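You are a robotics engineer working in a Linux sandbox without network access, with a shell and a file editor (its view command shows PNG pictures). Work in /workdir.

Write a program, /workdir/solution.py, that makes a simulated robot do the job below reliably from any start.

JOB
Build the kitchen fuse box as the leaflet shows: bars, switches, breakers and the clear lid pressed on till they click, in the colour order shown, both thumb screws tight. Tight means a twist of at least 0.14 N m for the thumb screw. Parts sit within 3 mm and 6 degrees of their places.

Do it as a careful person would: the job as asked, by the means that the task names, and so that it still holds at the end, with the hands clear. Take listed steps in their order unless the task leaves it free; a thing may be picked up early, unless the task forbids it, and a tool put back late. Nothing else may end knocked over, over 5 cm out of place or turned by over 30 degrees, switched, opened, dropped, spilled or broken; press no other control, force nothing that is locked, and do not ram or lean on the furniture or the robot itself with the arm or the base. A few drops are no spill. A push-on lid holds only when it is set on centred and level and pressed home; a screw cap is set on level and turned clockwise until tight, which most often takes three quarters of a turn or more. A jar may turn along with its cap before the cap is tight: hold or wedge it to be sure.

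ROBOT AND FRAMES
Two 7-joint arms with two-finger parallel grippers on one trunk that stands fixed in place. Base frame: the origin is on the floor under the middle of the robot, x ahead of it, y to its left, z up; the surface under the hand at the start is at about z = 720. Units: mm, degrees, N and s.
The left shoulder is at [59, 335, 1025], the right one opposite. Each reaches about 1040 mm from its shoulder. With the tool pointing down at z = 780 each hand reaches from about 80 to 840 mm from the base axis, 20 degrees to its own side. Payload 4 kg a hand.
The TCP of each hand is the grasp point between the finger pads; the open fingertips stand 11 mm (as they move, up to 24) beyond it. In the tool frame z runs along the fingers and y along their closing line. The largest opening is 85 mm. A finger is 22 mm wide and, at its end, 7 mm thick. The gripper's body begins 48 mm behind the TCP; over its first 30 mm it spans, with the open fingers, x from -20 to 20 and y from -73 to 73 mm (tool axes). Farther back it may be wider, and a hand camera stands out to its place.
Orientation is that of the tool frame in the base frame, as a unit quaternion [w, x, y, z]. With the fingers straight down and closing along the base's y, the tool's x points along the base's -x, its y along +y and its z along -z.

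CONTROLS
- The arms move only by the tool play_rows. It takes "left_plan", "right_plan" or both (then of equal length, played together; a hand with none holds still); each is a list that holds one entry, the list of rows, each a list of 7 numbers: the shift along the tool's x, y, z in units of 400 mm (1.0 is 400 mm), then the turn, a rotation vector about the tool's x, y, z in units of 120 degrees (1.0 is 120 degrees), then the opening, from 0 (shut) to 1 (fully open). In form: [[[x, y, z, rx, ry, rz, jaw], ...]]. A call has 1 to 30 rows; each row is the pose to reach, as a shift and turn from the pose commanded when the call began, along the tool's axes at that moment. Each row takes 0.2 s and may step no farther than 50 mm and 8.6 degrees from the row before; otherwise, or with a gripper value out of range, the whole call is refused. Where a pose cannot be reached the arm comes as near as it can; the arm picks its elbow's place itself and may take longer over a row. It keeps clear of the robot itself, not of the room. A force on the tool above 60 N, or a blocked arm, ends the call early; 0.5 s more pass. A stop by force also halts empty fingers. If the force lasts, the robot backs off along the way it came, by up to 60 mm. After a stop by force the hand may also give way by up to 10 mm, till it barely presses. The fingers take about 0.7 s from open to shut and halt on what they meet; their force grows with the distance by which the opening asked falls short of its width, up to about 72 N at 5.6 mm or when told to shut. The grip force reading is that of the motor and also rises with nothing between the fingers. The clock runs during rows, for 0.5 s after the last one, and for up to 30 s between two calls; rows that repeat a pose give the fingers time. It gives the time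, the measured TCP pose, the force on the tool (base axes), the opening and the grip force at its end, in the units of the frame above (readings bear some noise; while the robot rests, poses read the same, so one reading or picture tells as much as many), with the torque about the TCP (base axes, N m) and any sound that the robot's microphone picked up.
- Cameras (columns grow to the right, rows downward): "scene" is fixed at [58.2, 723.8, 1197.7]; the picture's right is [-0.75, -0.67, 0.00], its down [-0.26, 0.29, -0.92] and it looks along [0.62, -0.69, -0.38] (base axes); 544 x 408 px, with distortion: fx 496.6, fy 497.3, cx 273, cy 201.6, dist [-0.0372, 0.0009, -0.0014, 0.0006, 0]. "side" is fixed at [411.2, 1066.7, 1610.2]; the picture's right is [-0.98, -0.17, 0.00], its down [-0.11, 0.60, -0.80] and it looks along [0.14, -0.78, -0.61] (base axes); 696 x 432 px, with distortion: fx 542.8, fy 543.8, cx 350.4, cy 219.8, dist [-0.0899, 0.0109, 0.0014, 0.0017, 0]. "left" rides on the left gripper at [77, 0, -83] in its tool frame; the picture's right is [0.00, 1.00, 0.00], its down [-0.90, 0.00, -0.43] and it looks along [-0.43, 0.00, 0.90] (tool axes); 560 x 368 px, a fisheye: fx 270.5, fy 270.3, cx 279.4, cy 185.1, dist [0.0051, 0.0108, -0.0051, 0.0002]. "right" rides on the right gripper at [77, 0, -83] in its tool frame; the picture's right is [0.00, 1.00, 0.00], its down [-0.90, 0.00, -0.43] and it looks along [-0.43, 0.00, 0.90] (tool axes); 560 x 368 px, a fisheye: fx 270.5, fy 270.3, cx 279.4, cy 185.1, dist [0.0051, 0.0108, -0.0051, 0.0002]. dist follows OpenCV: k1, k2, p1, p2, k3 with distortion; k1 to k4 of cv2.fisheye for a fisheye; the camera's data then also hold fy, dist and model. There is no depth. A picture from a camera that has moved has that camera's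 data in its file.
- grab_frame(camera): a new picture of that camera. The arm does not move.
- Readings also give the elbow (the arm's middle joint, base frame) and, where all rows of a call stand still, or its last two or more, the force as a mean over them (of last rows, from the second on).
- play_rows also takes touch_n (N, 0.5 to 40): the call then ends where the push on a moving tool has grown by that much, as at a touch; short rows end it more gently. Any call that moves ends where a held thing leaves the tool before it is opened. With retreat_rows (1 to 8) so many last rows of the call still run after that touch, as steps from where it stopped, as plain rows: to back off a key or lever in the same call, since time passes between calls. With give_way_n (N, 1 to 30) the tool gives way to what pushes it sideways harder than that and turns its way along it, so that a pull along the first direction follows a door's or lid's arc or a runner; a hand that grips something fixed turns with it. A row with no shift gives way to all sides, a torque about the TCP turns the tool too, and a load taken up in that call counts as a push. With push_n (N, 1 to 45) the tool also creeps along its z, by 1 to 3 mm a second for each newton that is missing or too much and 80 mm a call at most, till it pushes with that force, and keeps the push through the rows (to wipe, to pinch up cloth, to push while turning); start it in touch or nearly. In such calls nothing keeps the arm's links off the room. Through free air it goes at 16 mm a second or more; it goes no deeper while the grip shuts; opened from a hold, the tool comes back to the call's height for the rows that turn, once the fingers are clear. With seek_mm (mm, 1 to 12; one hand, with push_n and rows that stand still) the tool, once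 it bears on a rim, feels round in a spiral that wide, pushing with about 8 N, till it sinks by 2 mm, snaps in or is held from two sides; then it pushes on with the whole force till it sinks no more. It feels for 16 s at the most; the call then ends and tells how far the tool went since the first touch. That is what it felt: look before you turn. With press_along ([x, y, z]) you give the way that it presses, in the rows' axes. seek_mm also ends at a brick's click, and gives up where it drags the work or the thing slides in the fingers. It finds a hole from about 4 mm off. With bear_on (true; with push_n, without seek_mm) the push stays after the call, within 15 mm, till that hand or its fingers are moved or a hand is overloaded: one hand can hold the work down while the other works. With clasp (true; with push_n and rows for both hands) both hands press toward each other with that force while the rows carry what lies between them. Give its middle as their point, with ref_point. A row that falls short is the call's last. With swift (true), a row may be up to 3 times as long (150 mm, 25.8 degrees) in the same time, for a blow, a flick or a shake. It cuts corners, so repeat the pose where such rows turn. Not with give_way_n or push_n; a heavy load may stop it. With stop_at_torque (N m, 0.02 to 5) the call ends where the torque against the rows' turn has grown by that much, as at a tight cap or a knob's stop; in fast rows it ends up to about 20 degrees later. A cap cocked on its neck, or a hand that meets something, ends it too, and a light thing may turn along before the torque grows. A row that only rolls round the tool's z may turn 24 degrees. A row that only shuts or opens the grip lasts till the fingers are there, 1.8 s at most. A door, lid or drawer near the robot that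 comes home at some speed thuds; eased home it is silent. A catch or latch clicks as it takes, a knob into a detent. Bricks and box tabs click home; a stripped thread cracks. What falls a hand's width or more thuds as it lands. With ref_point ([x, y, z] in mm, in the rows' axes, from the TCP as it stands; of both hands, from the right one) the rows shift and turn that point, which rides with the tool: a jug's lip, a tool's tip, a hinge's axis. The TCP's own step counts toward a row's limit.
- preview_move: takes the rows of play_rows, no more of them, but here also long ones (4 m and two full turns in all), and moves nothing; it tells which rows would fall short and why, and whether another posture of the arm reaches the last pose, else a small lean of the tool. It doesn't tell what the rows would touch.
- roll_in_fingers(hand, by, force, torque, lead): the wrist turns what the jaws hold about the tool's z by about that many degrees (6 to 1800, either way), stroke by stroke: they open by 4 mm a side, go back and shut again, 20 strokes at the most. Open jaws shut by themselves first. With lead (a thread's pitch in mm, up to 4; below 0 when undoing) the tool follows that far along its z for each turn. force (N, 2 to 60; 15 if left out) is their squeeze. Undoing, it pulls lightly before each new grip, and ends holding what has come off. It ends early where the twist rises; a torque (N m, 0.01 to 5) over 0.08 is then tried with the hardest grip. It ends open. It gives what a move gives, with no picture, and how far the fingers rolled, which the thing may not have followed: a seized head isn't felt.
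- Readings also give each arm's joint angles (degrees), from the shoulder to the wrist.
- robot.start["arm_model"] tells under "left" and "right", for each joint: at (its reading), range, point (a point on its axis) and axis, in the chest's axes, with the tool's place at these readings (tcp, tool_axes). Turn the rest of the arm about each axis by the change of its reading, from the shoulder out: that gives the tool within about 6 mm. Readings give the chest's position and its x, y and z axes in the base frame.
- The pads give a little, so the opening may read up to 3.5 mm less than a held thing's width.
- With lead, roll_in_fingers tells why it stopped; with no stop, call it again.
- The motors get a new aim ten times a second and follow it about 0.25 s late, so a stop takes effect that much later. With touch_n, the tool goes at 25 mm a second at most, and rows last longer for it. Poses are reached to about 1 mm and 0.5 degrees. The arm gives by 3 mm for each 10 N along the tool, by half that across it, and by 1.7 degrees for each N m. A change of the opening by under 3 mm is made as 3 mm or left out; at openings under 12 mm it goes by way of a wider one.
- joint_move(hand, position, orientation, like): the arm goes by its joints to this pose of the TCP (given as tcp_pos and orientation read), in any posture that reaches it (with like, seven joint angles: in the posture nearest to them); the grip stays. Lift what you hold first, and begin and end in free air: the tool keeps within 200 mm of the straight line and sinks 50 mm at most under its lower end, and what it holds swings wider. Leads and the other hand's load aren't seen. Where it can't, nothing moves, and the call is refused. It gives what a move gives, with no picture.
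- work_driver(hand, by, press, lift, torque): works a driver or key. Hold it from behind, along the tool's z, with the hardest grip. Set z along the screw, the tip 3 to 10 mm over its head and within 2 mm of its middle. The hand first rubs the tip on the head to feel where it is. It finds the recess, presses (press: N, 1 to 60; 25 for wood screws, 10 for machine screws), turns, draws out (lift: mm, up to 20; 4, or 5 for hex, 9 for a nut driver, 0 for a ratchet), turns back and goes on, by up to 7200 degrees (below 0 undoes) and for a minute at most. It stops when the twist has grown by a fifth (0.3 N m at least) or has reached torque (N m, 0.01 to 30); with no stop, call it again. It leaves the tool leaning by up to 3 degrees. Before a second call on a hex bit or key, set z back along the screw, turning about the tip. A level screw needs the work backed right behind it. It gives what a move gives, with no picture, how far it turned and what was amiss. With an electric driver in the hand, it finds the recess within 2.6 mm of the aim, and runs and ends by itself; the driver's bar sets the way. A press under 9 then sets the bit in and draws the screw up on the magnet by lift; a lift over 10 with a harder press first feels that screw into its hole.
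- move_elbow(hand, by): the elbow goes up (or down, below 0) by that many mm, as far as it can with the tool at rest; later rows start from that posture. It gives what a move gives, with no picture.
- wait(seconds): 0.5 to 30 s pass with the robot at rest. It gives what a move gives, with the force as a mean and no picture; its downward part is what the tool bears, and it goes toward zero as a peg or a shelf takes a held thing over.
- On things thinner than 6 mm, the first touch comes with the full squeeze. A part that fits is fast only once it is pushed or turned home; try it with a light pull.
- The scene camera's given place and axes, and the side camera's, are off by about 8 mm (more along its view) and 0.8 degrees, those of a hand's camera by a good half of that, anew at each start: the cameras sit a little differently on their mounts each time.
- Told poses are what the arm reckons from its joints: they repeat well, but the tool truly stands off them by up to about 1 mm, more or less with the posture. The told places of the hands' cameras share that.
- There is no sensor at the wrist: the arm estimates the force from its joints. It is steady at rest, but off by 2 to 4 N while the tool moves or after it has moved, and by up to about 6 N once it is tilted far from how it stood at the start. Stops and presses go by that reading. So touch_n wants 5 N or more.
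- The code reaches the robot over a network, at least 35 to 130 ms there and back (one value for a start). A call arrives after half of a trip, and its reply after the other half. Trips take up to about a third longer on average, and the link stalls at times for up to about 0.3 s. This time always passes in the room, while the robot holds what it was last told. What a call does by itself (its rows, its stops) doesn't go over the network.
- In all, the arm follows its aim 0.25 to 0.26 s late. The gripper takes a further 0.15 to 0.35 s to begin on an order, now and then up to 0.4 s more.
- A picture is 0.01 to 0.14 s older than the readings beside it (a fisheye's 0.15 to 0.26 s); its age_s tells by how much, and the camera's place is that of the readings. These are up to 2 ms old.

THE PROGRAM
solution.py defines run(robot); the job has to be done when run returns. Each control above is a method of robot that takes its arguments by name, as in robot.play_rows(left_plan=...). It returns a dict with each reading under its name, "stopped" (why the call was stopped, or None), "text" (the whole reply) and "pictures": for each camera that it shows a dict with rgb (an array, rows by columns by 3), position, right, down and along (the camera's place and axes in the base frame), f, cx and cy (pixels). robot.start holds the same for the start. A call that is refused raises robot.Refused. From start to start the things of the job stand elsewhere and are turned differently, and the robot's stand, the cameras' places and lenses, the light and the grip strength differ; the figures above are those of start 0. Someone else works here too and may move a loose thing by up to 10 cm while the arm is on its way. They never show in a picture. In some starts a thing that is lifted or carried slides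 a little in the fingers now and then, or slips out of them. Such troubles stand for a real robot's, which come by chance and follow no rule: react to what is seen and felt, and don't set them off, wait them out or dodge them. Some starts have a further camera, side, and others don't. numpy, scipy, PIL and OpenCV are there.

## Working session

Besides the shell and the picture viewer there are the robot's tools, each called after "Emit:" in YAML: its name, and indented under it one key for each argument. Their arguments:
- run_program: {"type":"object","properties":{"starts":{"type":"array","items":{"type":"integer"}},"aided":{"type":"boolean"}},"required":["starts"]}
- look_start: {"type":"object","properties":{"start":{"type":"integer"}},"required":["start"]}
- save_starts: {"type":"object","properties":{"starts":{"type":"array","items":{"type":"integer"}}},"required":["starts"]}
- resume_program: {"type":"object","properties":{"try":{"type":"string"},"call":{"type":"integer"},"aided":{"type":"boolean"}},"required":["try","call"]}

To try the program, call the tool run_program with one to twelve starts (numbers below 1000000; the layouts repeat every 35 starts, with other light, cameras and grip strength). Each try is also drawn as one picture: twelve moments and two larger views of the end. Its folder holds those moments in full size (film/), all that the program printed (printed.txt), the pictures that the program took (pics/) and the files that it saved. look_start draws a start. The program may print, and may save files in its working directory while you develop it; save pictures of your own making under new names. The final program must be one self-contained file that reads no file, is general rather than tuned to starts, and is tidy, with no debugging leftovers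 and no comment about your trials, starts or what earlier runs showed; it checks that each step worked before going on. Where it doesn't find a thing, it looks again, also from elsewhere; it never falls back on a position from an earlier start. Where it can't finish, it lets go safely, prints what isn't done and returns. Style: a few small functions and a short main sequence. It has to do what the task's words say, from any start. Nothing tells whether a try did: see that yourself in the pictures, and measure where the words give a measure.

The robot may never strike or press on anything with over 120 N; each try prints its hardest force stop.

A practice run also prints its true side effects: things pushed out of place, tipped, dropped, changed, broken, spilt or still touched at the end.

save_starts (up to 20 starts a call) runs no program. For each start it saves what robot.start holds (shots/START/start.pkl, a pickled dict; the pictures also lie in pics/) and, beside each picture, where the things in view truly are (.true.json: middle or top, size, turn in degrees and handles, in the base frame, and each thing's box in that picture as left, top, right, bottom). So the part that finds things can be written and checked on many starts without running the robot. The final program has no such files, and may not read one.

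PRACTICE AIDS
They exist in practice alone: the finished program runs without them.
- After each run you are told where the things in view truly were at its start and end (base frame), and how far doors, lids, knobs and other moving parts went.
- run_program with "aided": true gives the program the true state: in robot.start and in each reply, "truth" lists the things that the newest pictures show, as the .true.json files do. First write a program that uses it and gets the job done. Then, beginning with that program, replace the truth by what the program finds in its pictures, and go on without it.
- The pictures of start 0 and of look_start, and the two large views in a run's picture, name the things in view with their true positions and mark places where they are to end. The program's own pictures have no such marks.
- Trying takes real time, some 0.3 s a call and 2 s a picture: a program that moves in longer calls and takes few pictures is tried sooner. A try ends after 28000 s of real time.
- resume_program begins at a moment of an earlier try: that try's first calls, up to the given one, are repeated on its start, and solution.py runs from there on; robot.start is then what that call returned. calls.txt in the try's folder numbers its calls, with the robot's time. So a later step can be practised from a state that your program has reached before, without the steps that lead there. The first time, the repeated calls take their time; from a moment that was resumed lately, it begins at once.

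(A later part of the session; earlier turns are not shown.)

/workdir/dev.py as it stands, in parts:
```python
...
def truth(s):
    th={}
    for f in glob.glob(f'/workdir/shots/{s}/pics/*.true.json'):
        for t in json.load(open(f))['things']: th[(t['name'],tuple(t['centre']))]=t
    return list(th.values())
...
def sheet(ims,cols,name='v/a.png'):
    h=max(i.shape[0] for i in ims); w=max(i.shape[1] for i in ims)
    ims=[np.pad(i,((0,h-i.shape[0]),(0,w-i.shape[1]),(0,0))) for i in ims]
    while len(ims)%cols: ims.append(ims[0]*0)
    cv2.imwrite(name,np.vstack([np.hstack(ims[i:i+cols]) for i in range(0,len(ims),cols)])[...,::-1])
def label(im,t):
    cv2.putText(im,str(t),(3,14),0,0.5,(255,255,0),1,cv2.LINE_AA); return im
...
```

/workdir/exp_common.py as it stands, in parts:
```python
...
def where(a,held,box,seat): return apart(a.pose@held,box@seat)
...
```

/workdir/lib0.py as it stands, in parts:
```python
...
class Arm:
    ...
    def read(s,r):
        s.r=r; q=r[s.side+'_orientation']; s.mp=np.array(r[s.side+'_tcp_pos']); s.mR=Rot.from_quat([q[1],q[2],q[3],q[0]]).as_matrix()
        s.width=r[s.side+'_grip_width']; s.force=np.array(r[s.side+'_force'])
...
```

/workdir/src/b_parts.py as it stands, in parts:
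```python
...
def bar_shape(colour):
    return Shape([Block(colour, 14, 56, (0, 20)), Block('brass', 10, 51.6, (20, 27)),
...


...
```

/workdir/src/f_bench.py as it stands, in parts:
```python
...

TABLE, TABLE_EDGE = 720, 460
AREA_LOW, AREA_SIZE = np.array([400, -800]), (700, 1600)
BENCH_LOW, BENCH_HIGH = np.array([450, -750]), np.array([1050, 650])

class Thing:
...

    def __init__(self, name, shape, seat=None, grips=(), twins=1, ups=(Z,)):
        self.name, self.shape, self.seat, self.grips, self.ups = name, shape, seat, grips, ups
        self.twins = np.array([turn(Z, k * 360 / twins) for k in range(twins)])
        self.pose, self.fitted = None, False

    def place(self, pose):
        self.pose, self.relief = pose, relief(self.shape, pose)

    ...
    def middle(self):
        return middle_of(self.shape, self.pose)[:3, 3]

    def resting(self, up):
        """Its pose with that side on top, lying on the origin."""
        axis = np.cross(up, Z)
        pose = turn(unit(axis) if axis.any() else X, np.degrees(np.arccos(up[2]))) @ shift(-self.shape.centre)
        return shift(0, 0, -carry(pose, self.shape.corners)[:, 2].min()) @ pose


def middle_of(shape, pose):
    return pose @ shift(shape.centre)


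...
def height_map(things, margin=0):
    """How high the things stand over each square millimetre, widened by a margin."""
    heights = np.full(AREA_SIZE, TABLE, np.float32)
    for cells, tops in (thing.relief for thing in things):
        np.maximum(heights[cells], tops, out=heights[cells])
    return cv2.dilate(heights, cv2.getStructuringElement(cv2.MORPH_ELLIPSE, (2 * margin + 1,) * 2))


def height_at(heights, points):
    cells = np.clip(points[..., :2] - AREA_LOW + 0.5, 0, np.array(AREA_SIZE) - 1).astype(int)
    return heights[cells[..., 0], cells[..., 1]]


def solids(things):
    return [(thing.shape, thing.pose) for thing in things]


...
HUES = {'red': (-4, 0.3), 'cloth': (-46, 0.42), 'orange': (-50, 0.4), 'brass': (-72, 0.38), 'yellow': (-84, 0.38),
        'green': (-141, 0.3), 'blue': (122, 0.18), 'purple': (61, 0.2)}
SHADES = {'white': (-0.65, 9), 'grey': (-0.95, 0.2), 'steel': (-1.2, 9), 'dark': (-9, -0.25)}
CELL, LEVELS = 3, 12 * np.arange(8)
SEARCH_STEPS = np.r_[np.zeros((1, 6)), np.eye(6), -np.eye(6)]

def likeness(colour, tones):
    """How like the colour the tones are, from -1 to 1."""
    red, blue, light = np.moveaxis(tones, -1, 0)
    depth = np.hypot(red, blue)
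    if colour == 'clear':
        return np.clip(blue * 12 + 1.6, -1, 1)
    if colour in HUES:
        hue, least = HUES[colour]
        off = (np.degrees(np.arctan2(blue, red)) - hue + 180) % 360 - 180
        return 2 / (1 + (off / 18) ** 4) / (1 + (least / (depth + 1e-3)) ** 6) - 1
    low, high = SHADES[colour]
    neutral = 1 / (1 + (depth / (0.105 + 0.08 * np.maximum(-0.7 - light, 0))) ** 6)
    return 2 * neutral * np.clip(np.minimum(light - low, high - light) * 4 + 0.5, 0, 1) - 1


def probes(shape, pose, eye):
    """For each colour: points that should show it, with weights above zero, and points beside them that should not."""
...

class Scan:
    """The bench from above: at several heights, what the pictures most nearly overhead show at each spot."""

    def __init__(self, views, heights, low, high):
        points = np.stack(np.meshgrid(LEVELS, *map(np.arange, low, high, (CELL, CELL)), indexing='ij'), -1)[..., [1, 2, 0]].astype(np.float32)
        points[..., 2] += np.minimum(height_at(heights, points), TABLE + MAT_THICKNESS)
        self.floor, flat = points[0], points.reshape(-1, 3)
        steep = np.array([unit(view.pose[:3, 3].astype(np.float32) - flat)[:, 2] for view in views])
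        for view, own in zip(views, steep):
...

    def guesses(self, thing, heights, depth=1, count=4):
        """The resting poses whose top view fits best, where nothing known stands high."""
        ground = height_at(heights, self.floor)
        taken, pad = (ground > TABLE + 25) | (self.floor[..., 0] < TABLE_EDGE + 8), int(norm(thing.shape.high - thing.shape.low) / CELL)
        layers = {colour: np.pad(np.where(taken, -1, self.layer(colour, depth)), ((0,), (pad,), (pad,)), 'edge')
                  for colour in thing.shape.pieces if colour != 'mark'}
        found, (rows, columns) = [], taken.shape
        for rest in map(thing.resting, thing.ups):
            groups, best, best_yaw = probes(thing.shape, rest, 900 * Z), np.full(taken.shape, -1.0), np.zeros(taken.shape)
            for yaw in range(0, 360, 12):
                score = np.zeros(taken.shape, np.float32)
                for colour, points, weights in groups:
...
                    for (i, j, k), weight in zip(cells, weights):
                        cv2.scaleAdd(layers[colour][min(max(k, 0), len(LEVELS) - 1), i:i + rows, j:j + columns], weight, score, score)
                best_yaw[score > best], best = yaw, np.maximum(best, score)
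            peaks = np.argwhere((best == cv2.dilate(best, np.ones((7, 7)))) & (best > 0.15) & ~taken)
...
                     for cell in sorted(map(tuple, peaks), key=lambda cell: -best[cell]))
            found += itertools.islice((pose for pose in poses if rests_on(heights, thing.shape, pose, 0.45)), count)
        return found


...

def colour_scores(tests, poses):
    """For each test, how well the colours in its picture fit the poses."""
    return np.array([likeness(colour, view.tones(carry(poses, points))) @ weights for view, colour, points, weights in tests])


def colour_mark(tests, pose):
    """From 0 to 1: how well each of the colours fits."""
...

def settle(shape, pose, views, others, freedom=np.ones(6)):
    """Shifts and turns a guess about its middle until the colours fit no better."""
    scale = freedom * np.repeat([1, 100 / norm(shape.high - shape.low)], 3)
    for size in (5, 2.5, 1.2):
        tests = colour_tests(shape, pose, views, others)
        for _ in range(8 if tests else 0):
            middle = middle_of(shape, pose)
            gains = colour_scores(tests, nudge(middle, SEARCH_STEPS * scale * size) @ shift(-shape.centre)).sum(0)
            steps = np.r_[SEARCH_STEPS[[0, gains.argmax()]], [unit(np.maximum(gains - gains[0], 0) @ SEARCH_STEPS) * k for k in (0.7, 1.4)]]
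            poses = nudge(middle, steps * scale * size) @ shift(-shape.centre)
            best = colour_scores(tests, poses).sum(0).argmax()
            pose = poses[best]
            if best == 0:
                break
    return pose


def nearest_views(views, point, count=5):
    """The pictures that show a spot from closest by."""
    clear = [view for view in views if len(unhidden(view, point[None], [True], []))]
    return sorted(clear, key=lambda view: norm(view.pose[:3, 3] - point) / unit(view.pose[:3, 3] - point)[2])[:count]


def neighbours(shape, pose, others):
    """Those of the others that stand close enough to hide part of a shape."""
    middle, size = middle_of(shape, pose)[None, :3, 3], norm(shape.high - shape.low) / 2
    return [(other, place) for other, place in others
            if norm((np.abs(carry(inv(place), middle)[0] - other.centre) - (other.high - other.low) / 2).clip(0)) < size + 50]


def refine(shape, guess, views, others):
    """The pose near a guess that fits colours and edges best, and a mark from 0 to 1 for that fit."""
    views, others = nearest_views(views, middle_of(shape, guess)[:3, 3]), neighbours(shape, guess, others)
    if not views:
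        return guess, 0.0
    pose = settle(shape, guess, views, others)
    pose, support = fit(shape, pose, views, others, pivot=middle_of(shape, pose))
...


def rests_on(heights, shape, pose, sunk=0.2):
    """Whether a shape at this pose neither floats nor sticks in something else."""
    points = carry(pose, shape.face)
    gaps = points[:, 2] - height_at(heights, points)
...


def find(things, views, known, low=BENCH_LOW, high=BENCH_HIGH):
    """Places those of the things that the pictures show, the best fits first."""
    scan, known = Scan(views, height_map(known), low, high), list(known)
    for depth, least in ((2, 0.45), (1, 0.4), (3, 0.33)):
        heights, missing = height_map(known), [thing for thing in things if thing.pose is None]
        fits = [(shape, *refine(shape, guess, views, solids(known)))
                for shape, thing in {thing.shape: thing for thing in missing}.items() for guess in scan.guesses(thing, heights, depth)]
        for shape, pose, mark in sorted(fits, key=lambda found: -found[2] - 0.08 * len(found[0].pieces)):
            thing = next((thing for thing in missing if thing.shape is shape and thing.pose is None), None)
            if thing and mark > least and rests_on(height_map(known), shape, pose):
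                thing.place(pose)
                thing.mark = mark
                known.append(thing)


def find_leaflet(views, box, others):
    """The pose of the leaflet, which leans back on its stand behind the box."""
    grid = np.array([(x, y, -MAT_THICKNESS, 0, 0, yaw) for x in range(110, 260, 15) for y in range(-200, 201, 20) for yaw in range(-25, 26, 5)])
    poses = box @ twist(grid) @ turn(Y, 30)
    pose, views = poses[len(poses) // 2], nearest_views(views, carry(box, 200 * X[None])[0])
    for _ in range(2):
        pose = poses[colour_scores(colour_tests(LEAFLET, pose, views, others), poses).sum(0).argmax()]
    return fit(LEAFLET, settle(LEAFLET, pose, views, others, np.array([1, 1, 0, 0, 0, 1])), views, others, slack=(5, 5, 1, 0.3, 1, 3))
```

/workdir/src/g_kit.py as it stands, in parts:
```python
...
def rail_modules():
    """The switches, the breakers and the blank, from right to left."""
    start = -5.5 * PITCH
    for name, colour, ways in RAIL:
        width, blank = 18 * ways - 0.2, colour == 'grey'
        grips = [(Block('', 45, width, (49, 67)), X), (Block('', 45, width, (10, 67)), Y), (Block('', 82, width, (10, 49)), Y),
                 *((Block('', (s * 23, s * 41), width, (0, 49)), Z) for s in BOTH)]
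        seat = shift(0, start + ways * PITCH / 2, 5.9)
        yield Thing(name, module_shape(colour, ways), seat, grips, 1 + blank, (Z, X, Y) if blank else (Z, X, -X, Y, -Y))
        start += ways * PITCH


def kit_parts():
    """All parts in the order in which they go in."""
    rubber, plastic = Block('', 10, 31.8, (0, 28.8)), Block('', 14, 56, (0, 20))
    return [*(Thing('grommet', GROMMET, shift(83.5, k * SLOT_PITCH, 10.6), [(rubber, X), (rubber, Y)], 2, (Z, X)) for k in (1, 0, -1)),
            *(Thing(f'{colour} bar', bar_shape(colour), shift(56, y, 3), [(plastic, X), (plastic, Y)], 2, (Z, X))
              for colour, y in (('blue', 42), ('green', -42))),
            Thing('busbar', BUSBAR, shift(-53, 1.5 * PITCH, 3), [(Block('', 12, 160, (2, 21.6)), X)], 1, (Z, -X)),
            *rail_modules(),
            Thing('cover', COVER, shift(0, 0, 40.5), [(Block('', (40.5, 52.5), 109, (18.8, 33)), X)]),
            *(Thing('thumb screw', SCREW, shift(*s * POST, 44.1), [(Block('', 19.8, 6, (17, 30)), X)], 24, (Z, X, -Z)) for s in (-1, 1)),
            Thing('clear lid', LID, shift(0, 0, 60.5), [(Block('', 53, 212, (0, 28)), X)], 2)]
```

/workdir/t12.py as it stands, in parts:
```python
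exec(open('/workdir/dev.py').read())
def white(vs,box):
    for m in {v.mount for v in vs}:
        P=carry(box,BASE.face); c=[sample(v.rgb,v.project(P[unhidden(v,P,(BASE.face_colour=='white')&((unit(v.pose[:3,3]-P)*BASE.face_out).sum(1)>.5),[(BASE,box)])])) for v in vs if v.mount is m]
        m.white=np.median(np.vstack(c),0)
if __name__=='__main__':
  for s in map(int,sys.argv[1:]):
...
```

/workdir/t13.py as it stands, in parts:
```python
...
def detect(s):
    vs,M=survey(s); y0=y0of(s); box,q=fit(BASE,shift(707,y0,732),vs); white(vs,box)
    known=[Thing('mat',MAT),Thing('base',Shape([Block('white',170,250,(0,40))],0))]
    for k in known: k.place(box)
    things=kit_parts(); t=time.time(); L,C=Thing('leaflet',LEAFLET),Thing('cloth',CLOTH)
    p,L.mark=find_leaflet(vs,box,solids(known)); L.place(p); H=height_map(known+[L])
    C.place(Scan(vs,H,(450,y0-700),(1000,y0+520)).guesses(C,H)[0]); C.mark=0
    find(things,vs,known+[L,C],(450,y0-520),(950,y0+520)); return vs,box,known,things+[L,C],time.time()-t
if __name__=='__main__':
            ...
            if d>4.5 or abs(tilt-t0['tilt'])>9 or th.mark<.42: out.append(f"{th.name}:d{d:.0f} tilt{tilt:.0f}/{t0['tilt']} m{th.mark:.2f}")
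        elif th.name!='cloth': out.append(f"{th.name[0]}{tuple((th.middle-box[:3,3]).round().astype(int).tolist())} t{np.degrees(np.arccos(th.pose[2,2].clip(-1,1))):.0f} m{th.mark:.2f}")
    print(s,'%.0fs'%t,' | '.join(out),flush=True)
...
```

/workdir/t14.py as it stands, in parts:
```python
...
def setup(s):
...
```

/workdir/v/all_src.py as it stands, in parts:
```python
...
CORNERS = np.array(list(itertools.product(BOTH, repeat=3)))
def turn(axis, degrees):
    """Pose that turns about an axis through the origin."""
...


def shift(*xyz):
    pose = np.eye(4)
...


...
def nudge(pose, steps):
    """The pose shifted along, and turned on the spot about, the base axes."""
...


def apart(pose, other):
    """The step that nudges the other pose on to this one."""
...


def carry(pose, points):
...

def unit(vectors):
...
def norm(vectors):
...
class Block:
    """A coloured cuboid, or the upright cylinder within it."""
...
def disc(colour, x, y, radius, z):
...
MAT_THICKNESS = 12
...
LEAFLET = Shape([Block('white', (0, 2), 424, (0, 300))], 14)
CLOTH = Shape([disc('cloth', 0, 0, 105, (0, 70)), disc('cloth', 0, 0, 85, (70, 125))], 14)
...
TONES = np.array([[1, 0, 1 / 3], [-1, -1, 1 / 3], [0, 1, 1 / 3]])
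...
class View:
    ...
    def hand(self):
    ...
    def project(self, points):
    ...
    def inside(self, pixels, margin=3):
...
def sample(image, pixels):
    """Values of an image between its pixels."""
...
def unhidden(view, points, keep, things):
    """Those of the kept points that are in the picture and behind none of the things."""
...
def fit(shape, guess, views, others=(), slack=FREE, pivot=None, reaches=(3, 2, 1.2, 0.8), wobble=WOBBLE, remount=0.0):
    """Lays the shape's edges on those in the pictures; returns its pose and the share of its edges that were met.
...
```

```bash
cd /workdir; python3 - <<'E'
s=open('src/f_bench.py').read()
a=s.index('    def guesses('); b=s.index('def colour_scores')
s=s[:a]+'''    def guesses(self, thing, heights, ups, count=3):
        """The resting poses whose top view fits best, where nothing known stands high."""
        ground, found = height_at(heights, self.floor), []
        taken, pad = (ground > TABLE + 25) | (self.floor[..., 0] < TABLE_EDGE + 10), int(norm(thing.shape.high - thing.shape.low) / CELL)
        for rest, depth in itertools.product(map(thing.resting, ups), (1, 3)):
            groups = [(np.pad(np.where(taken, -1, self.layer(colour, depth)), ((0,), (pad,), (pad,)), 'edge'), points, weights)
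                      for colour, points, weights in probes(thing.shape, rest, 900 * Z)]
            best, best_yaw = np.full(taken.shape, -1.0), np.zeros(taken.shape)
            for yaw in range(0, 360, 12):
                score = np.zeros(taken.shape, np.float32)
                for layer, points, weights in groups:
                    cells = np.round((carry(turn(Z, yaw) @ rest, points) - Z) / (CELL, CELL, 12)).astype(int) + (pad, pad, 0)
                    for (i, j, k), weight in zip(cells, weights):
                        cv2.scaleAdd(layer[min(max(k, 0), len(LEVELS) - 1), i:i + len(score), j:j + score.shape[1]], weight, score, score)
                best_yaw[score > best], best = yaw, np.maximum(best, score)
            peaks = np.argwhere((best == cv2.dilate(best, np.ones((9, 9)))) & (best > 0.12) & ~taken)
            poses = (shift(*self.floor[cell][:2], ground[cell]) @ turn(Z, best_yaw[cell]) @ rest
                     for cell in sorted(map(tuple, peaks), key=lambda cell: -best[cell]))
            for pose in itertools.islice((pose for pose in poses if rests_on(heights, thing.shape, pose, 0.45)), count):
                found += [pose] * all(np.abs(apart(pose, other) / (5, 5, 5, 15, 15, 15)).max() > 1 for other in found)
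        return found


def colour_tests(shape, pose, views, others):
    """The probes that each picture shows of a shape near this pose; those beside it must not fall on the others."""
    tests = []
    for view in views:
        eye = view.pose[:3, 3]
        for colour, points, weights in probes(shape, pose, eye):
            seen = unhidden(view, eye + (carry(pose, points) - eye) * np.where(weights < 0, 1.6, 1)[:, None], weights != 0, others)
            tests.append((view, colour, points[seen], weights[seen]))
    return tests


'''+s[b:]
a=s.index('def rests_on('); b=s.index('def find_leaflet')
s=s[:a]+'''def rests_on(heights, shape, pose, sunk=0.2):
    """Whether a shape at this pose lies on the bench, and neither floats nor sticks in something else."""
    points = carry(pose, shape.face)
    gaps = points[:, 2] - height_at(heights, points)
    deepest = (points[:, 2] - height_at(heights, points[:, None] + 4 * CORNERS).min(1)).min()
    return np.mean(gaps < -5) < sunk and gaps.min() < 8 and deepest > -40 * sunk and points[:, 0].mean() > TABLE_EDGE + 11


def reversed_pose(shape, pose):
    """The pose turned half round about the vertical through its middle."""
    return nudge(middle_of(shape, pose), 180 * np.eye(6)[5]) @ shift(-shape.centre)


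def find(things, views, known, low=BENCH_LOW, high=BENCH_HIGH):
    """Places those of the things that the pictures show, the best fits first."""
    scan, known = Scan(views, height_map(known), low, high), list(known)
    for stage, least in enumerate((0.5, 0.4, 0.33)):
        heights, missing, fits = height_map(known), [thing for thing in things if thing.pose is None], []
        for shape, thing in {thing.shape: thing for thing in missing}.items():
            ups = (thing.ups[:1], thing.ups, thing.ups + thing.odd_ups)[stage if len(shape.pieces) > 1 else max(stage, 1)]
            for guess in scan.guesses(thing, heights, ups, 2 + stage + sum(other.shape is shape for other in missing)):
                pose, mark = refine(shape, guess, views, solids(known))
                fits.append((shape, pose, mark))
                if mark > 0.3 and len(thing.twins) == 1:
                    fits.append((shape, *refine(shape, reversed_pose(shape, pose), views, solids(known))))
        for shape, pose, mark in sorted(fits, key=lambda found: -found[2] - 0.06 * len(found[0].pieces)):
            thing = next((thing for thing in missing if thing.shape is shape and thing.pose is None), None)
            if thing and mark > least and rests_on(height_map(known), shape, pose):
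                thing.place(pose)
                thing.mark = mark
                known.append(thing)


'''+s[b:]
s=s.replace("twins=1, ups=(Z,)):\n        self.name, self.shape, self.seat, self.grips, self.ups = name, shape, seat, grips, ups","twins=1, ups=(Z,), odd_ups=()):\n        self.name, self.shape, self.seat, self.grips, self.ups, self.odd_ups = name, shape, seat, grips, ups, odd_ups")
s=s.replace("(thing.ups[:1], thing.ups, thing.ups + thing.odd_ups)[stage if len(shape.pieces) > 1 else max(stage, 1)]","thing.ups + thing.odd_ups * (stage == 2)")
open('src/f_bench.py','w').write(s)
s=open('src/g_kit.py').read()
s=s.replace("1 + blank, (Z, X, Y) if blank else (Z, X, -X, Y, -Y))","1 + blank, (Z, Y) if blank else (Z, Y, -Y), (X,) if blank else (X, -X))")
s=s.replace("2, (Z, X)) for k","2, (Z, X), (Y,)) for k").replace("2, (Z, X))\n","2, (Z, X), (-Z,))\n").replace("1, (Z, -X))","1, (Z,), (-X, -Z))").replace("24, (Z, X, -Z))","24, (Z, X), (-Z,))")
open('src/g_kit.py','w').write(s)
s=open('t13.py').read()
s=s.replace(".guesses(C,H)[0]); C.mark=0",".guesses(C,H,(Z,))[0]); C.place(settle(CLOTH,C.pose,nearest_views(vs,C.middle),[],np.array([3,3,0,0,0,0]))); C.mark=0").replace("known+[L,C],(450","known+[L],(450").replace("elif th.name!='cloth': out","else: out").replace("th.name[0]","th.name[:3]")
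open('t13.py','w').write(s)
E
(python3 t13.py 0 1 3 5 7 25 > v/l1.txt & python3 t13.py 2 4 9 15 33 34 > v/l2.txt; wait); cat v/l1.txt v/l2.txt | sort -n
```

```text
0 89s thu(-153, -145, 31) t171 m0.38 | thumb screw:MISSING | cle(-158, 318, 15) t1 m0.60 | lea(216, 26, 118) t29 m0.37 | clo(-81, -536, 50) t0 m0.00
1 75s blank module:MISSING | thu(-122, -151, 10) t90 m0.60 | thu(14, -328, 7) t25 m0.44 | cle(-139, 284, 18) t3 m0.62 | lea(226, 61, 120) t30 m0.72 | clo(-94, -550, 51) t0 m0.00
2 69s thu(-108, -121, 10) t91 m0.55 | thu(-192, 152, 7) t107 m0.39 | cle(-140, 283, 18) t4 m0.57 | lea(232, 65, 120) t30 m0.51 | clo(-84, -549, 51) t0 m0.00
3 73s blue bar:d1 tilt147/90 m0.49 | thu(-155, -119, 10) t92 m0.58 | thu(129, -70, -2) t93 m0.45 | cle(-139, 283, 17) t3 m0.56 | lea(261, -103, 116) t30 m0.41 | clo(-82, -553, 50) t0 m0.00
4 66s blank module:MISSING | thu(-132, -99, 10) t92 m0.57 | thu(113, 35, -2) t92 m0.51 | cle(-175, 263, 16) t3 m0.67 | lea(245, 18, 116) t31 m0.58 | clo(-91, -550, 51) t0 m0.00
5 75s blue bar:MISSING | blank module:d503 tilt85/0 m0.40 | thu(-132, -165, 10) t91 m0.58 | thu(18, -329, 8) t18 m0.45 | cle(-141, 284, 18) t5 m0.58 | lea(234, 21, 118) t30 m0.57 | clo(-105, -520, 51) t0 m0.00
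7 81s blue bar:MISSING | blank module:d8 tilt6/0 m0.41 | thu(-141, -164, 10) t91 m0.57 | thu(-121, -98, 10) t89 m0.54 | cle(-140, 283, 17) t1 m0.59 | lea(284, -76, 120) t30 m0.74 | clo(-77, -543, 50) t0 m0.00
9 85s grommet:d5 tilt2/0 m0.57 | green bar:d3 tilt74/67 m0.41 | thu(-110, -137, 11) t91 m0.62 | thu(-154, -85, 23) t16 m0.33 | cle(-175, 274, 14) t4 m0.53 | lea(216, -81, 116) t31 m0.40 | clo(-81, -550, 51) t0 m0.00
15 73s blue bar:MISSING | blank module:MISSING | thu(-124, -159, 9) t93 m0.53 | thu(14, -332, 9) t4 m0.45 | cle(-140, 282, 17) t2 m0.55 | lea(268, -100, 120) t30 m0.32 | clo(-83, -539, 51) t0 m0.00
25 86s blue bar:MISSING | green bar:d1 tilt88/90 m0.41 | blank module:MISSING | thu(-201, -210, 3) t54 m0.46 | thumb screw:MISSING | cle(-139, 284, 18) t3 m0.72 | lea(221, 41, 117) t31 m0.48 | clo(-92, -550, 51) t0 m0.00
33 88s blue bar:d3 tilt71/66 m0.38 | green bar:d5 tilt160/126 m0.46 | blank module:MISSING | thu(-116, -122, 9) t94 m0.51 | thu(133, -44, -2) t94 m0.44 | cle(-158, 311, 16) t1 m0.50 | lea(257, -14, 119) t29 m0.52 | clo(-94, -540, 51) t0 m0.00
34 96s blue bar:MISSING | busbar:d2 tilt10/0 m0.61 | blank module:MISSING | thu(-109, -95, 10) t94 m0.62 | thu(-120, -151, 10) t91 m0.55 | cle(-140, 284, 16) t3 m0.60 | lea(255, -7, 120) t30 m0.63 | clo(-80, -540, 51) t0 m0.00
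```

```bash
cd /workdir; python3 - <<'E'
s=open('src/f_bench.py').read()
a=s.index('class Scan:'); b=s.index('def colour_tests')
s=s[:a]+'''def silhouettes(view, others):
    """A mask of the pixels that show the other things or the hand."""
    mask = np.zeros(view.rgb.shape[:2], np.uint8)
    for shape, pose in [*others, view.hand]:
        for block in shape.blocks:
            outline = view.project(carry(pose, block.mid + block.half * LATTICE))
            cv2.fillConvexPoly(mask, cv2.convexHull(outline.round().astype(np.int32)), 1)
    return cv2.dilate(mask, np.ones((3, 3)))


class Scan:
    """The bench from above: at several heights, what the pictures most nearly overhead show that is not yet known."""

    def __init__(self, views, known, low, high):
        points = np.stack(np.meshgrid(LEVELS, *map(np.arange, low, high, (CELL, CELL)), indexing='ij'), -1)[..., [1, 2, 0]].astype(np.float32)
        self.heights = height_map(known)
        points[..., 2] += np.minimum(height_at(self.heights, points), MAT_TOP)
        self.floor, flat = points[0], points.reshape(-1, 3)
        steep = np.array([unit(view.pose[:3, 3].astype(np.float32) - flat)[:, 2] for view in views])
        for view, own in zip(views, steep):
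            near = np.flatnonzero(own > 0.7)
            pixels = view.project(flat[near])
            own[near] += view.inside(pixels) & (sample(silhouettes(view, solids(known[1:])), pixels) == 0)
        tones = np.full((3, *flat.shape), np.nan, np.float32)
        for rank, chosen in enumerate(np.argsort(-steep, 0)[:3]):
            for index, view in enumerate(views):
                seen = (chosen == index) & (steep[index] > 1)
                tones[rank, seen] = view.tones(flat[seen])
        self.tones, self.layers = tones.reshape(3, *points.shape), {}

    def layer(self, colour, depth):
        """How well so many pictures agree on this colour at each spot and height."""
        if (colour, depth) not in self.layers:
            like = likeness(colour, self.tones[:depth])
            mean = np.nansum(like, 0) / np.isfinite(like).sum(0).clip(1)
            self.layers[colour, depth] = np.nan_to_num((mean + np.fmin.reduce(like)) / 2, nan=-1).astype(np.float32)
        return self.layers[colour, depth]

    def spots(self, shape, rest, depth, count):
        """The places and headings at which the top view of a resting shape fits best."""
        pad, size = int(norm(shape.high - shape.low) / CELL), self.floor.shape[:2]
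        groups = [(np.pad(self.layer(colour, depth), ((0,), (pad,), (pad,)), 'edge'), points, weights)
                  for colour, points, weights in probes(shape, rest, 900 * Z)]
        best, best_yaw = np.full(size, -1.0), np.zeros(size)
        for yaw in range(0, 360, 12):
            score = np.zeros(size, np.float32)
            for layer, points, weights in groups:
                cells = np.round((carry(turn(Z, yaw) @ rest, points) - Z) / (CELL, CELL, 12)).astype(int) + (pad, pad, 0)
                for (i, j, k), weight in zip(cells, weights):
                    cv2.scaleAdd(layer[min(max(k, 0), len(LEVELS) - 1), i:i + size[0], j:j + size[1]], weight, score, score)
            best_yaw[score > best], best = yaw, np.maximum(best, score)
        peaks = sorted(map(tuple, np.argwhere((best == cv2.dilate(best, np.ones((9, 9)))) & (best > 0.12))), key=lambda cell: -best[cell])
        spots = (shift(self.floor[cell]) @ turn(Z, best_yaw[cell]) for cell in peaks)
        return list(itertools.islice((spot for spot in spots if rests_on(self.heights, shape, spot @ rest, 0.45)), count))

    def guesses(self, thing, ups, count, mix):
        """Likely poses of a thing; with mix, each spot is tried with every side on top."""
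        rests, found = [thing.resting(up) for up in ups], []
        for rest, depth in itertools.product(rests, (1, 3)):
            for spot, other in itertools.product(self.spots(thing.shape, rest, depth, count), rests if mix else [rest]):
                if all(np.abs(apart(spot @ other, pose) / (5, 5, 5, 15, 15, 15)).max() > 1 for pose in found):
                    found.append(spot @ other)
        return found


'''+s[b:]
s=s.replace("TABLE, TABLE_EDGE = 720, 460\n","TABLE, TABLE_EDGE = 720, 460\nMAT_TOP = TABLE + MAT_THICKNESS\n")
s=s.replace("SEARCH_STEPS =","LATTICE = np.array(list(itertools.product((-1, 0, 1), repeat=3)))\nSEARCH_STEPS =")
a=s.index('def refine('); b=s.index('def reversed_pose')
s=s[:a]+'''def refine(shape, guess, views, others):
    """The pose near a guess that fits colours and edges best, and a mark from 0 to 1 for that fit."""
    views, others = nearest_views(views, middle_of(shape, guess)[:3, 3]), neighbours(shape, guess, others)
    pose = settle(shape, guess, views, others, (5, 2.5))
    if colour_mark(colour_tests(shape, pose, views, others), pose) < 0.12:
        return pose, 0.0
    pose, support = fit(shape, pose, views, others, pivot=middle_of(shape, pose), reaches=(3, 2, 1.5, 1.2, 0.8))
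    return pose, abs(support * colour_mark(colour_tests(shape, pose, views, others), pose)) ** 0.5


def rests_on(heights, shape, pose, sunk=0.2):
    """Whether a shape at this pose lies on the bench, and neither floats nor sticks in something else."""
    points = carry(pose, shape.face)
    below = height_at(heights, points)
    return (np.mean(points[:, 2] < below - 5) < sunk and np.mean(points[:, 2] < np.minimum(below, MAT_TOP) - 7) < sunk / 4
            and (points[:, 2] - below).min() < 8 and points[:, 0].mean() > TABLE_EDGE + 11)


'''+s[b:]
s=s.replace("def settle(shape, pose, views, others, freedom=np.ones(6)):","def settle(shape, pose, views, others, sizes, freedom=np.ones(6)):").replace("for size in (5, 2.5, 1.2):","for size in sizes:")
s=s.replace("settle(LEAFLET, pose, views, others, np","settle(LEAFLET, pose, views, others, (8, 4, 2), np")
a=s.index('    scan, known = Scan('); b=s.index('                pose, mark = refine(')
s=s[:a]+'''    known = list(known)
    for stage, least in enumerate((0.53, 0.42, 0.33)):
        missing, fits = [thing for thing in things if thing.pose is None], []
        scan = missing and Scan(views, known, low, high)
        for shape, thing in {thing.shape: thing for thing in missing}.items():
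            count = 1 + stage + sum(other.shape is shape for other in missing)
            for guess in scan.guesses(thing, thing.ups + thing.odd_ups * (stage == 2), count, stage > 0):
'''+s[b:]
open('src/f_bench.py','w').write(s)
s=open('t13.py').read()
s=s.replace("Scan(vs,H,(450,y0-700),(1000,y0+520)).guesses(C,H,(Z,))[0]","Scan(vs,known+[L],(450,y0-700),(1000,y0+520)).guesses(C,(Z,),1,0)[0]").replace("[],np.array([3,3,","[],(15,7),np.array([1,1,")
open('t13.py','w').write(s)
E
(python3 t13.py 0 1 3 5 7 25 > v/l1.txt & python3 t13.py 2 4 9 15 33 34 > v/l2.txt; wait); cat v/l1.txt v/l2.txt | sort -n
```

```text
0 96s grommet:d1 tilt176/0 m0.61 | thu(-154, -144, 15) t2 m0.68 | thu(-155, -85, 15) t2 m0.63 | cle(-158, 318, 15) t1 m0.58 | lea(219, 45, 119) t30 m0.65 | clo(-77, -505, 50) t0 m0.00
1 54s thu(-123, -151, 10) t90 m0.59 | thu(-155, -86, 16) t2 m0.53 | cle(-139, 284, 18) t3 m0.64 | lea(226, 61, 120) t30 m0.72 | clo(-107, -529, 51) t0 m0.00
2 48s thu(-154, -145, 15) t1 m0.62 | thu(-108, -121, 10) t92 m0.54 | cle(-140, 283, 18) t3 m0.56 | lea(232, 65, 120) t30 m0.51 | clo(-75, -552, 51) t0 m0.00
3 74s blue bar:d1 tilt146/90 m0.47 | thu(-155, -119, 10) t92 m0.58 | thu(129, -70, -2) t93 m0.45 | cle(-139, 283, 17) t4 m0.56 | lea(261, -102, 116) t30 m0.40 | clo(-77, -520, 50) t0 m0.00
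4 51s thu(-132, -99, 10) t91 m0.57 | thu(113, 35, -2) t93 m0.53 | cle(-175, 263, 16) t3 m0.67 | lea(245, 18, 116) t31 m0.58 | clo(-73, -548, 51) t0 m0.00
5 64s blue bar:MISSING | thu(-131, -165, 10) t90 m0.59 | thu(-155, -85, 15) t2 m0.58 | cle(-140, 283, 17) t1 m0.63 | lea(235, 14, 116) t31 m0.63 | clo(-115, -522, 51) t0 m0.00
7 56s blue bar:MISSING | blank module:d6 tilt2/0 m0.56 | thu(-141, -164, 10) t91 m0.58 | thu(-121, -99, 9) t90 m0.54 | cle(-140, 283, 17) t1 m0.59 | lea(284, -76, 121) t30 m0.73 | clo(-75, -550, 50) t0 m0.00
9 84s grommet:d5 tilt1/0 m0.57 | green bar:d3 tilt76/67 m0.41 | thu(-110, -137, 11) t92 m0.61 | thu(-154, -85, 15) t1 m0.58 | cle(-175, 274, 14) t4 m0.53 | lea(216, -81, 116) t31 m0.39 | clo(-78, -540, 51) t0 m0.00
15 71s blue bar:MISSING | green bar:d7 tilt178/90 m0.55 | thu(-124, -159, 10) t93 m0.54 | thu(-155, -84, 15) t3 m0.52 | cle(-140, 282, 17) t2 m0.55 | lea(269, -111, 120) t29 m0.67 | clo(-77, -554, 51) t0 m0.00
25 77s blue bar:MISSING | green bar:d1 tilt90/90 m0.40 | blank module:MISSING | thu(-155, -144, 14) t2 m0.56 | thu(-154, -84, 15) t3 m0.56 | cle(-139, 284, 18) t3 m0.72 | lea(221, 41, 117) t31 m0.49 | clo(-86, -556, 51) t0 m0.00
33 68s blue bar:d7 tilt95/66 m0.43 | green bar:d4 tilt160/126 m0.51 | thu(-116, -122, 9) t93 m0.52 | thu(133, -44, -2) t95 m0.45 | cle(-158, 311, 14) t3 m0.52 | lea(257, -14, 120) t29 m0.53 | clo(-75, -543, 51) t0 m0.00
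34 78s blue bar:d4 tilt174/90 m0.43 | blank module:MISSING | thu(-109, -95, 10) t94 m0.61 | thu(-120, -150, 10) t91 m0.53 | cle(-140, 284, 17) t3 m0.61 | lea(255, -9, 119) t29 m0.56 | clo(-83, -527, 51) t0 m0.00
```

```bash
cd /workdir; cat > t18.py <<'E'
exec(open('/workdir/t14.py').read().split("if __name__=='__main__':\n  ims")[0])
ims=[]
for s,name in ((3,'blue'),(5,'blue'),(7,'blue'),(15,'green'),(25,'blue'),(33,'green'),(34,'blue'),(25,'blank'),(34,'blank')):
    vs,box,known,things=setup(s); c=[np.array(t['centre'],float) for t in truth(s) if t['name'].startswith(name) and 'breaker' not in t['name']][0]
    for v in nearest_views(vs,c,2):
        p=v.project(c); r=int((38 if name!='blank' else 60)*270/norm(v.pose[:3,3]-c)); u,w=np.meshgrid(np.linspace(-r,r,200),np.linspace(-r,r,200)); px=np.stack([u,w],-1)+p
        rgb=sample(v.rgb,px); T=np.log((rgb+4)/(v.mount.white+4))@TONES
        ims.append(label(rgb.clip(0,255).astype(np.uint8),f'{s} {name}'))
        ims.append((np.dstack([likeness('brass',T),likeness('steel',T),likeness(name if name!='blank' else 'grey',T)])*127+128).astype(np.uint8))
sheet(ims,8)
E
python3 t18.py
```

```text
(no output)
```

View /workdir/v/a.png

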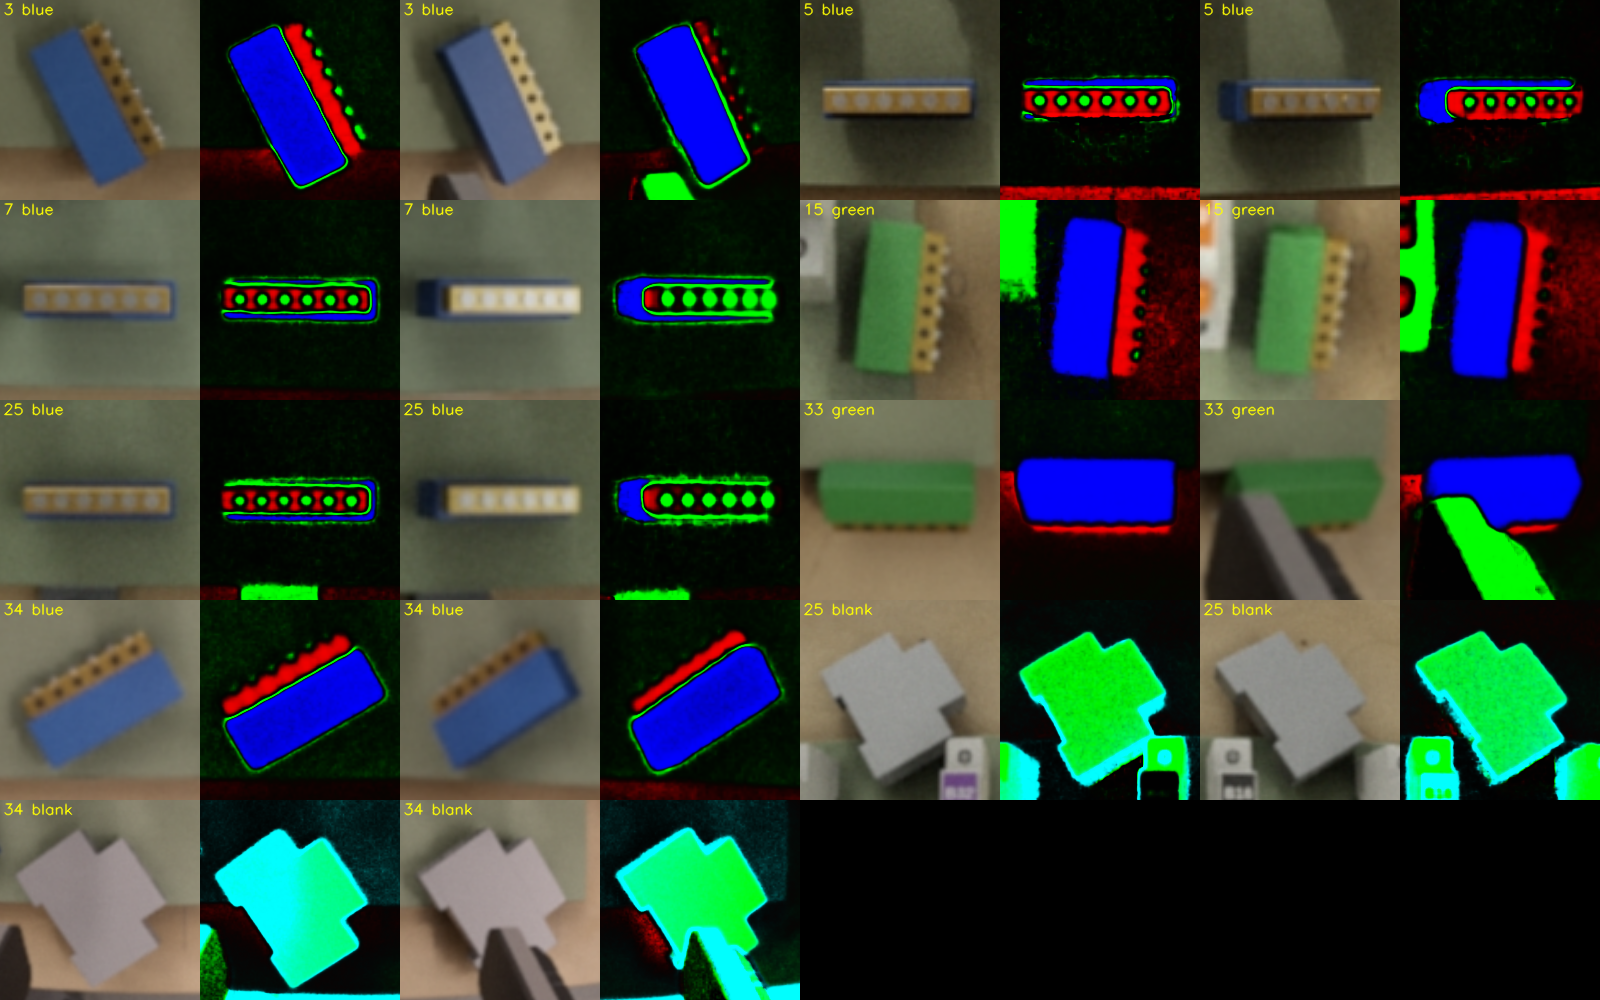

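```bash
cd /workdir; python3 - <<'E'
s=open('src/b_parts.py').read()
s=s.replace("Block('brass', 10, 51.6, (20, 27)),\n                  *(disc('mark', 0, y, 2.9, (27, 27.1)) for y in (np.arange(6) - 2.5) * 8.4)], 3)","Block('metal', 10, 51.6, (20, 27))], 3)")
open('src/b_parts.py','w').write(s)
s=open('src/f_bench.py').read()
s=s.replace("'grey': (-0.95, 0.2)","'grey': (-0.95, 0.7)")
s=s.replace('''    if colour in HUES:''','''    if colour == 'metal':
        pale = (depth < 0.3) & (red > -0.05) & (light > -0.25)
        return np.maximum(likeness('brass', tones), pale * 1.7 - 1)
    if colour in HUES:''')
s=s.replace("if mark > 0.3 and len(thing.twins) == 1:","if mark > 0.3 and (len(thing.twins) == 1 or pose[2, 2] < 0.8):")
s=s.replace("sorted(fits, key=lambda found: -found[2] - 0.06 * len(found[0].pieces)):","sorted(fits, key=lambda found: -standing(*found)):")
s=s.replace('''def find(things''','''def standing(shape, pose, mark):
    """The rank of a fit: shapes of several colours prove more than plain ones, and things seldom lean or stand on their heads."""
    lean = np.degrees(np.arccos(np.abs(pose[2, :3]).max().clip(0, 1)))
    return mark + 0.06 * len(shape.pieces) - 0.004 * np.clip(lean - 8, 0, 30) - 0.08 * (pose[2, 2] < -0.7)


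def find(things''')
open('src/f_bench.py','w').write(s)
E
(python3 t13.py 0 3 5 7 25 > v/l1.txt & python3 t13.py 15 33 34 12 31 > v/l2.txt; wait); cat v/l1.txt v/l2.txt | sort -n
```

```text
0 116s grommet:d0 tilt177/0 m0.61 | green bar:d7 tilt94/90 m0.44 | black breaker:MISSING | blank module:d45 tilt1/0 m0.71 | thu(-154, -144, 15) t2 m0.68 | thu(-155, -85, 15) t2 m0.63 | cle(-158, 318, 15) t1 m0.58 | lea(219, 45, 119) t30 m0.65 | clo(-77, -505, 50) t0 m0.00
3 75s black breaker:d209 tilt102/0 m0.43 | blank module:d269 tilt1/102 m0.68 | thu(-155, -119, 10) t92 m0.58 | thu(129, -70, -2) t93 m0.45 | cle(-139, 283, 17) t4 m0.56 | lea(261, -102, 116) t30 m0.40 | clo(-77, -520, 50) t0 m0.00
5 94s blue bar:MISSING | black breaker:d36 tilt102/0 m0.42 | blank module:d133 tilt0/0 m0.79 | thu(-155, -85, 15) t2 m0.58 | thu(-131, -165, 10) t90 m0.59 | cle(-140, 283, 17) t1 m0.63 | lea(235, 14, 116) t31 m0.63 | clo(-115, -522, 51) t0 m0.00
7 70s blue bar:MISSING | thu(-141, -164, 10) t91 m0.58 | thu(-121, -99, 9) t90 m0.54 | cle(-140, 283, 17) t1 m0.59 | lea(284, -76, 121) t30 m0.73 | clo(-75, -550, 50) t0 m0.00
12 70s blue bar:MISSING | thu(-110, -92, 10) t92 m0.56 | thu(-154, -23, 10) t90 m0.59 | cle(-140, 284, 18) t3 m0.74 | lea(271, -33, 120) t30 m0.73 | clo(-122, -520, 51) t0 m0.00
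15 111s blue bar:MISSING | black breaker:d48 tilt96/0 m0.36 | blank module:d133 tilt1/0 m0.75 | thu(-124, -159, 10) t93 m0.54 | thu(-155, -84, 15) t3 m0.52 | cle(-140, 282, 17) t2 m0.55 | lea(269, -111, 120) t29 m0.67 | clo(-77, -554, 51) t0 m0.00
25 109s blue bar:MISSING | black breaker:d98 tilt96/0 m0.43 | blank module:d199 tilt0/96 m0.71 | thu(-155, -144, 14) t2 m0.56 | thu(-154, -84, 15) t3 m0.56 | cle(-139, 284, 18) t3 m0.72 | lea(221, 41, 117) t31 m0.49 | clo(-86, -556, 51) t0 m0.00
31 65s blue bar:MISSING | thu(-124, -89, 10) t93 m0.60 | thu(118, -93, -2) t91 m0.46 | cle(-139, 283, 18) t4 m0.66 | lea(282, -53, 118) t31 m0.38 | clo(-72, -541, 50) t0 m0.00
33 97s blue bar:d7 tilt92/66 m0.41 | green bar:d4 tilt161/126 m0.50 | black breaker:d112 tilt99/0 m0.41 | blank module:d214 tilt1/99 m0.71 | thu(-116, -122, 9) t93 m0.52 | thu(133, -44, -2) t95 m0.45 | cle(-158, 311, 14) t3 m0.52 | lea(257, -14, 120) t29 m0.53 | clo(-75, -543, 51) t0 m0.00
34 113s black breaker:d168 tilt90/0 m0.41 | blank module:d166 tilt0/90 m0.72 | thu(-109, -95, 10) t94 m0.61 | thu(-120, -150, 10) t91 m0.53 | cle(-140, 284, 17) t3 m0.61 | lea(255, -9, 119) t29 m0.56 | clo(-83, -527, 51) t0 m0.00
```

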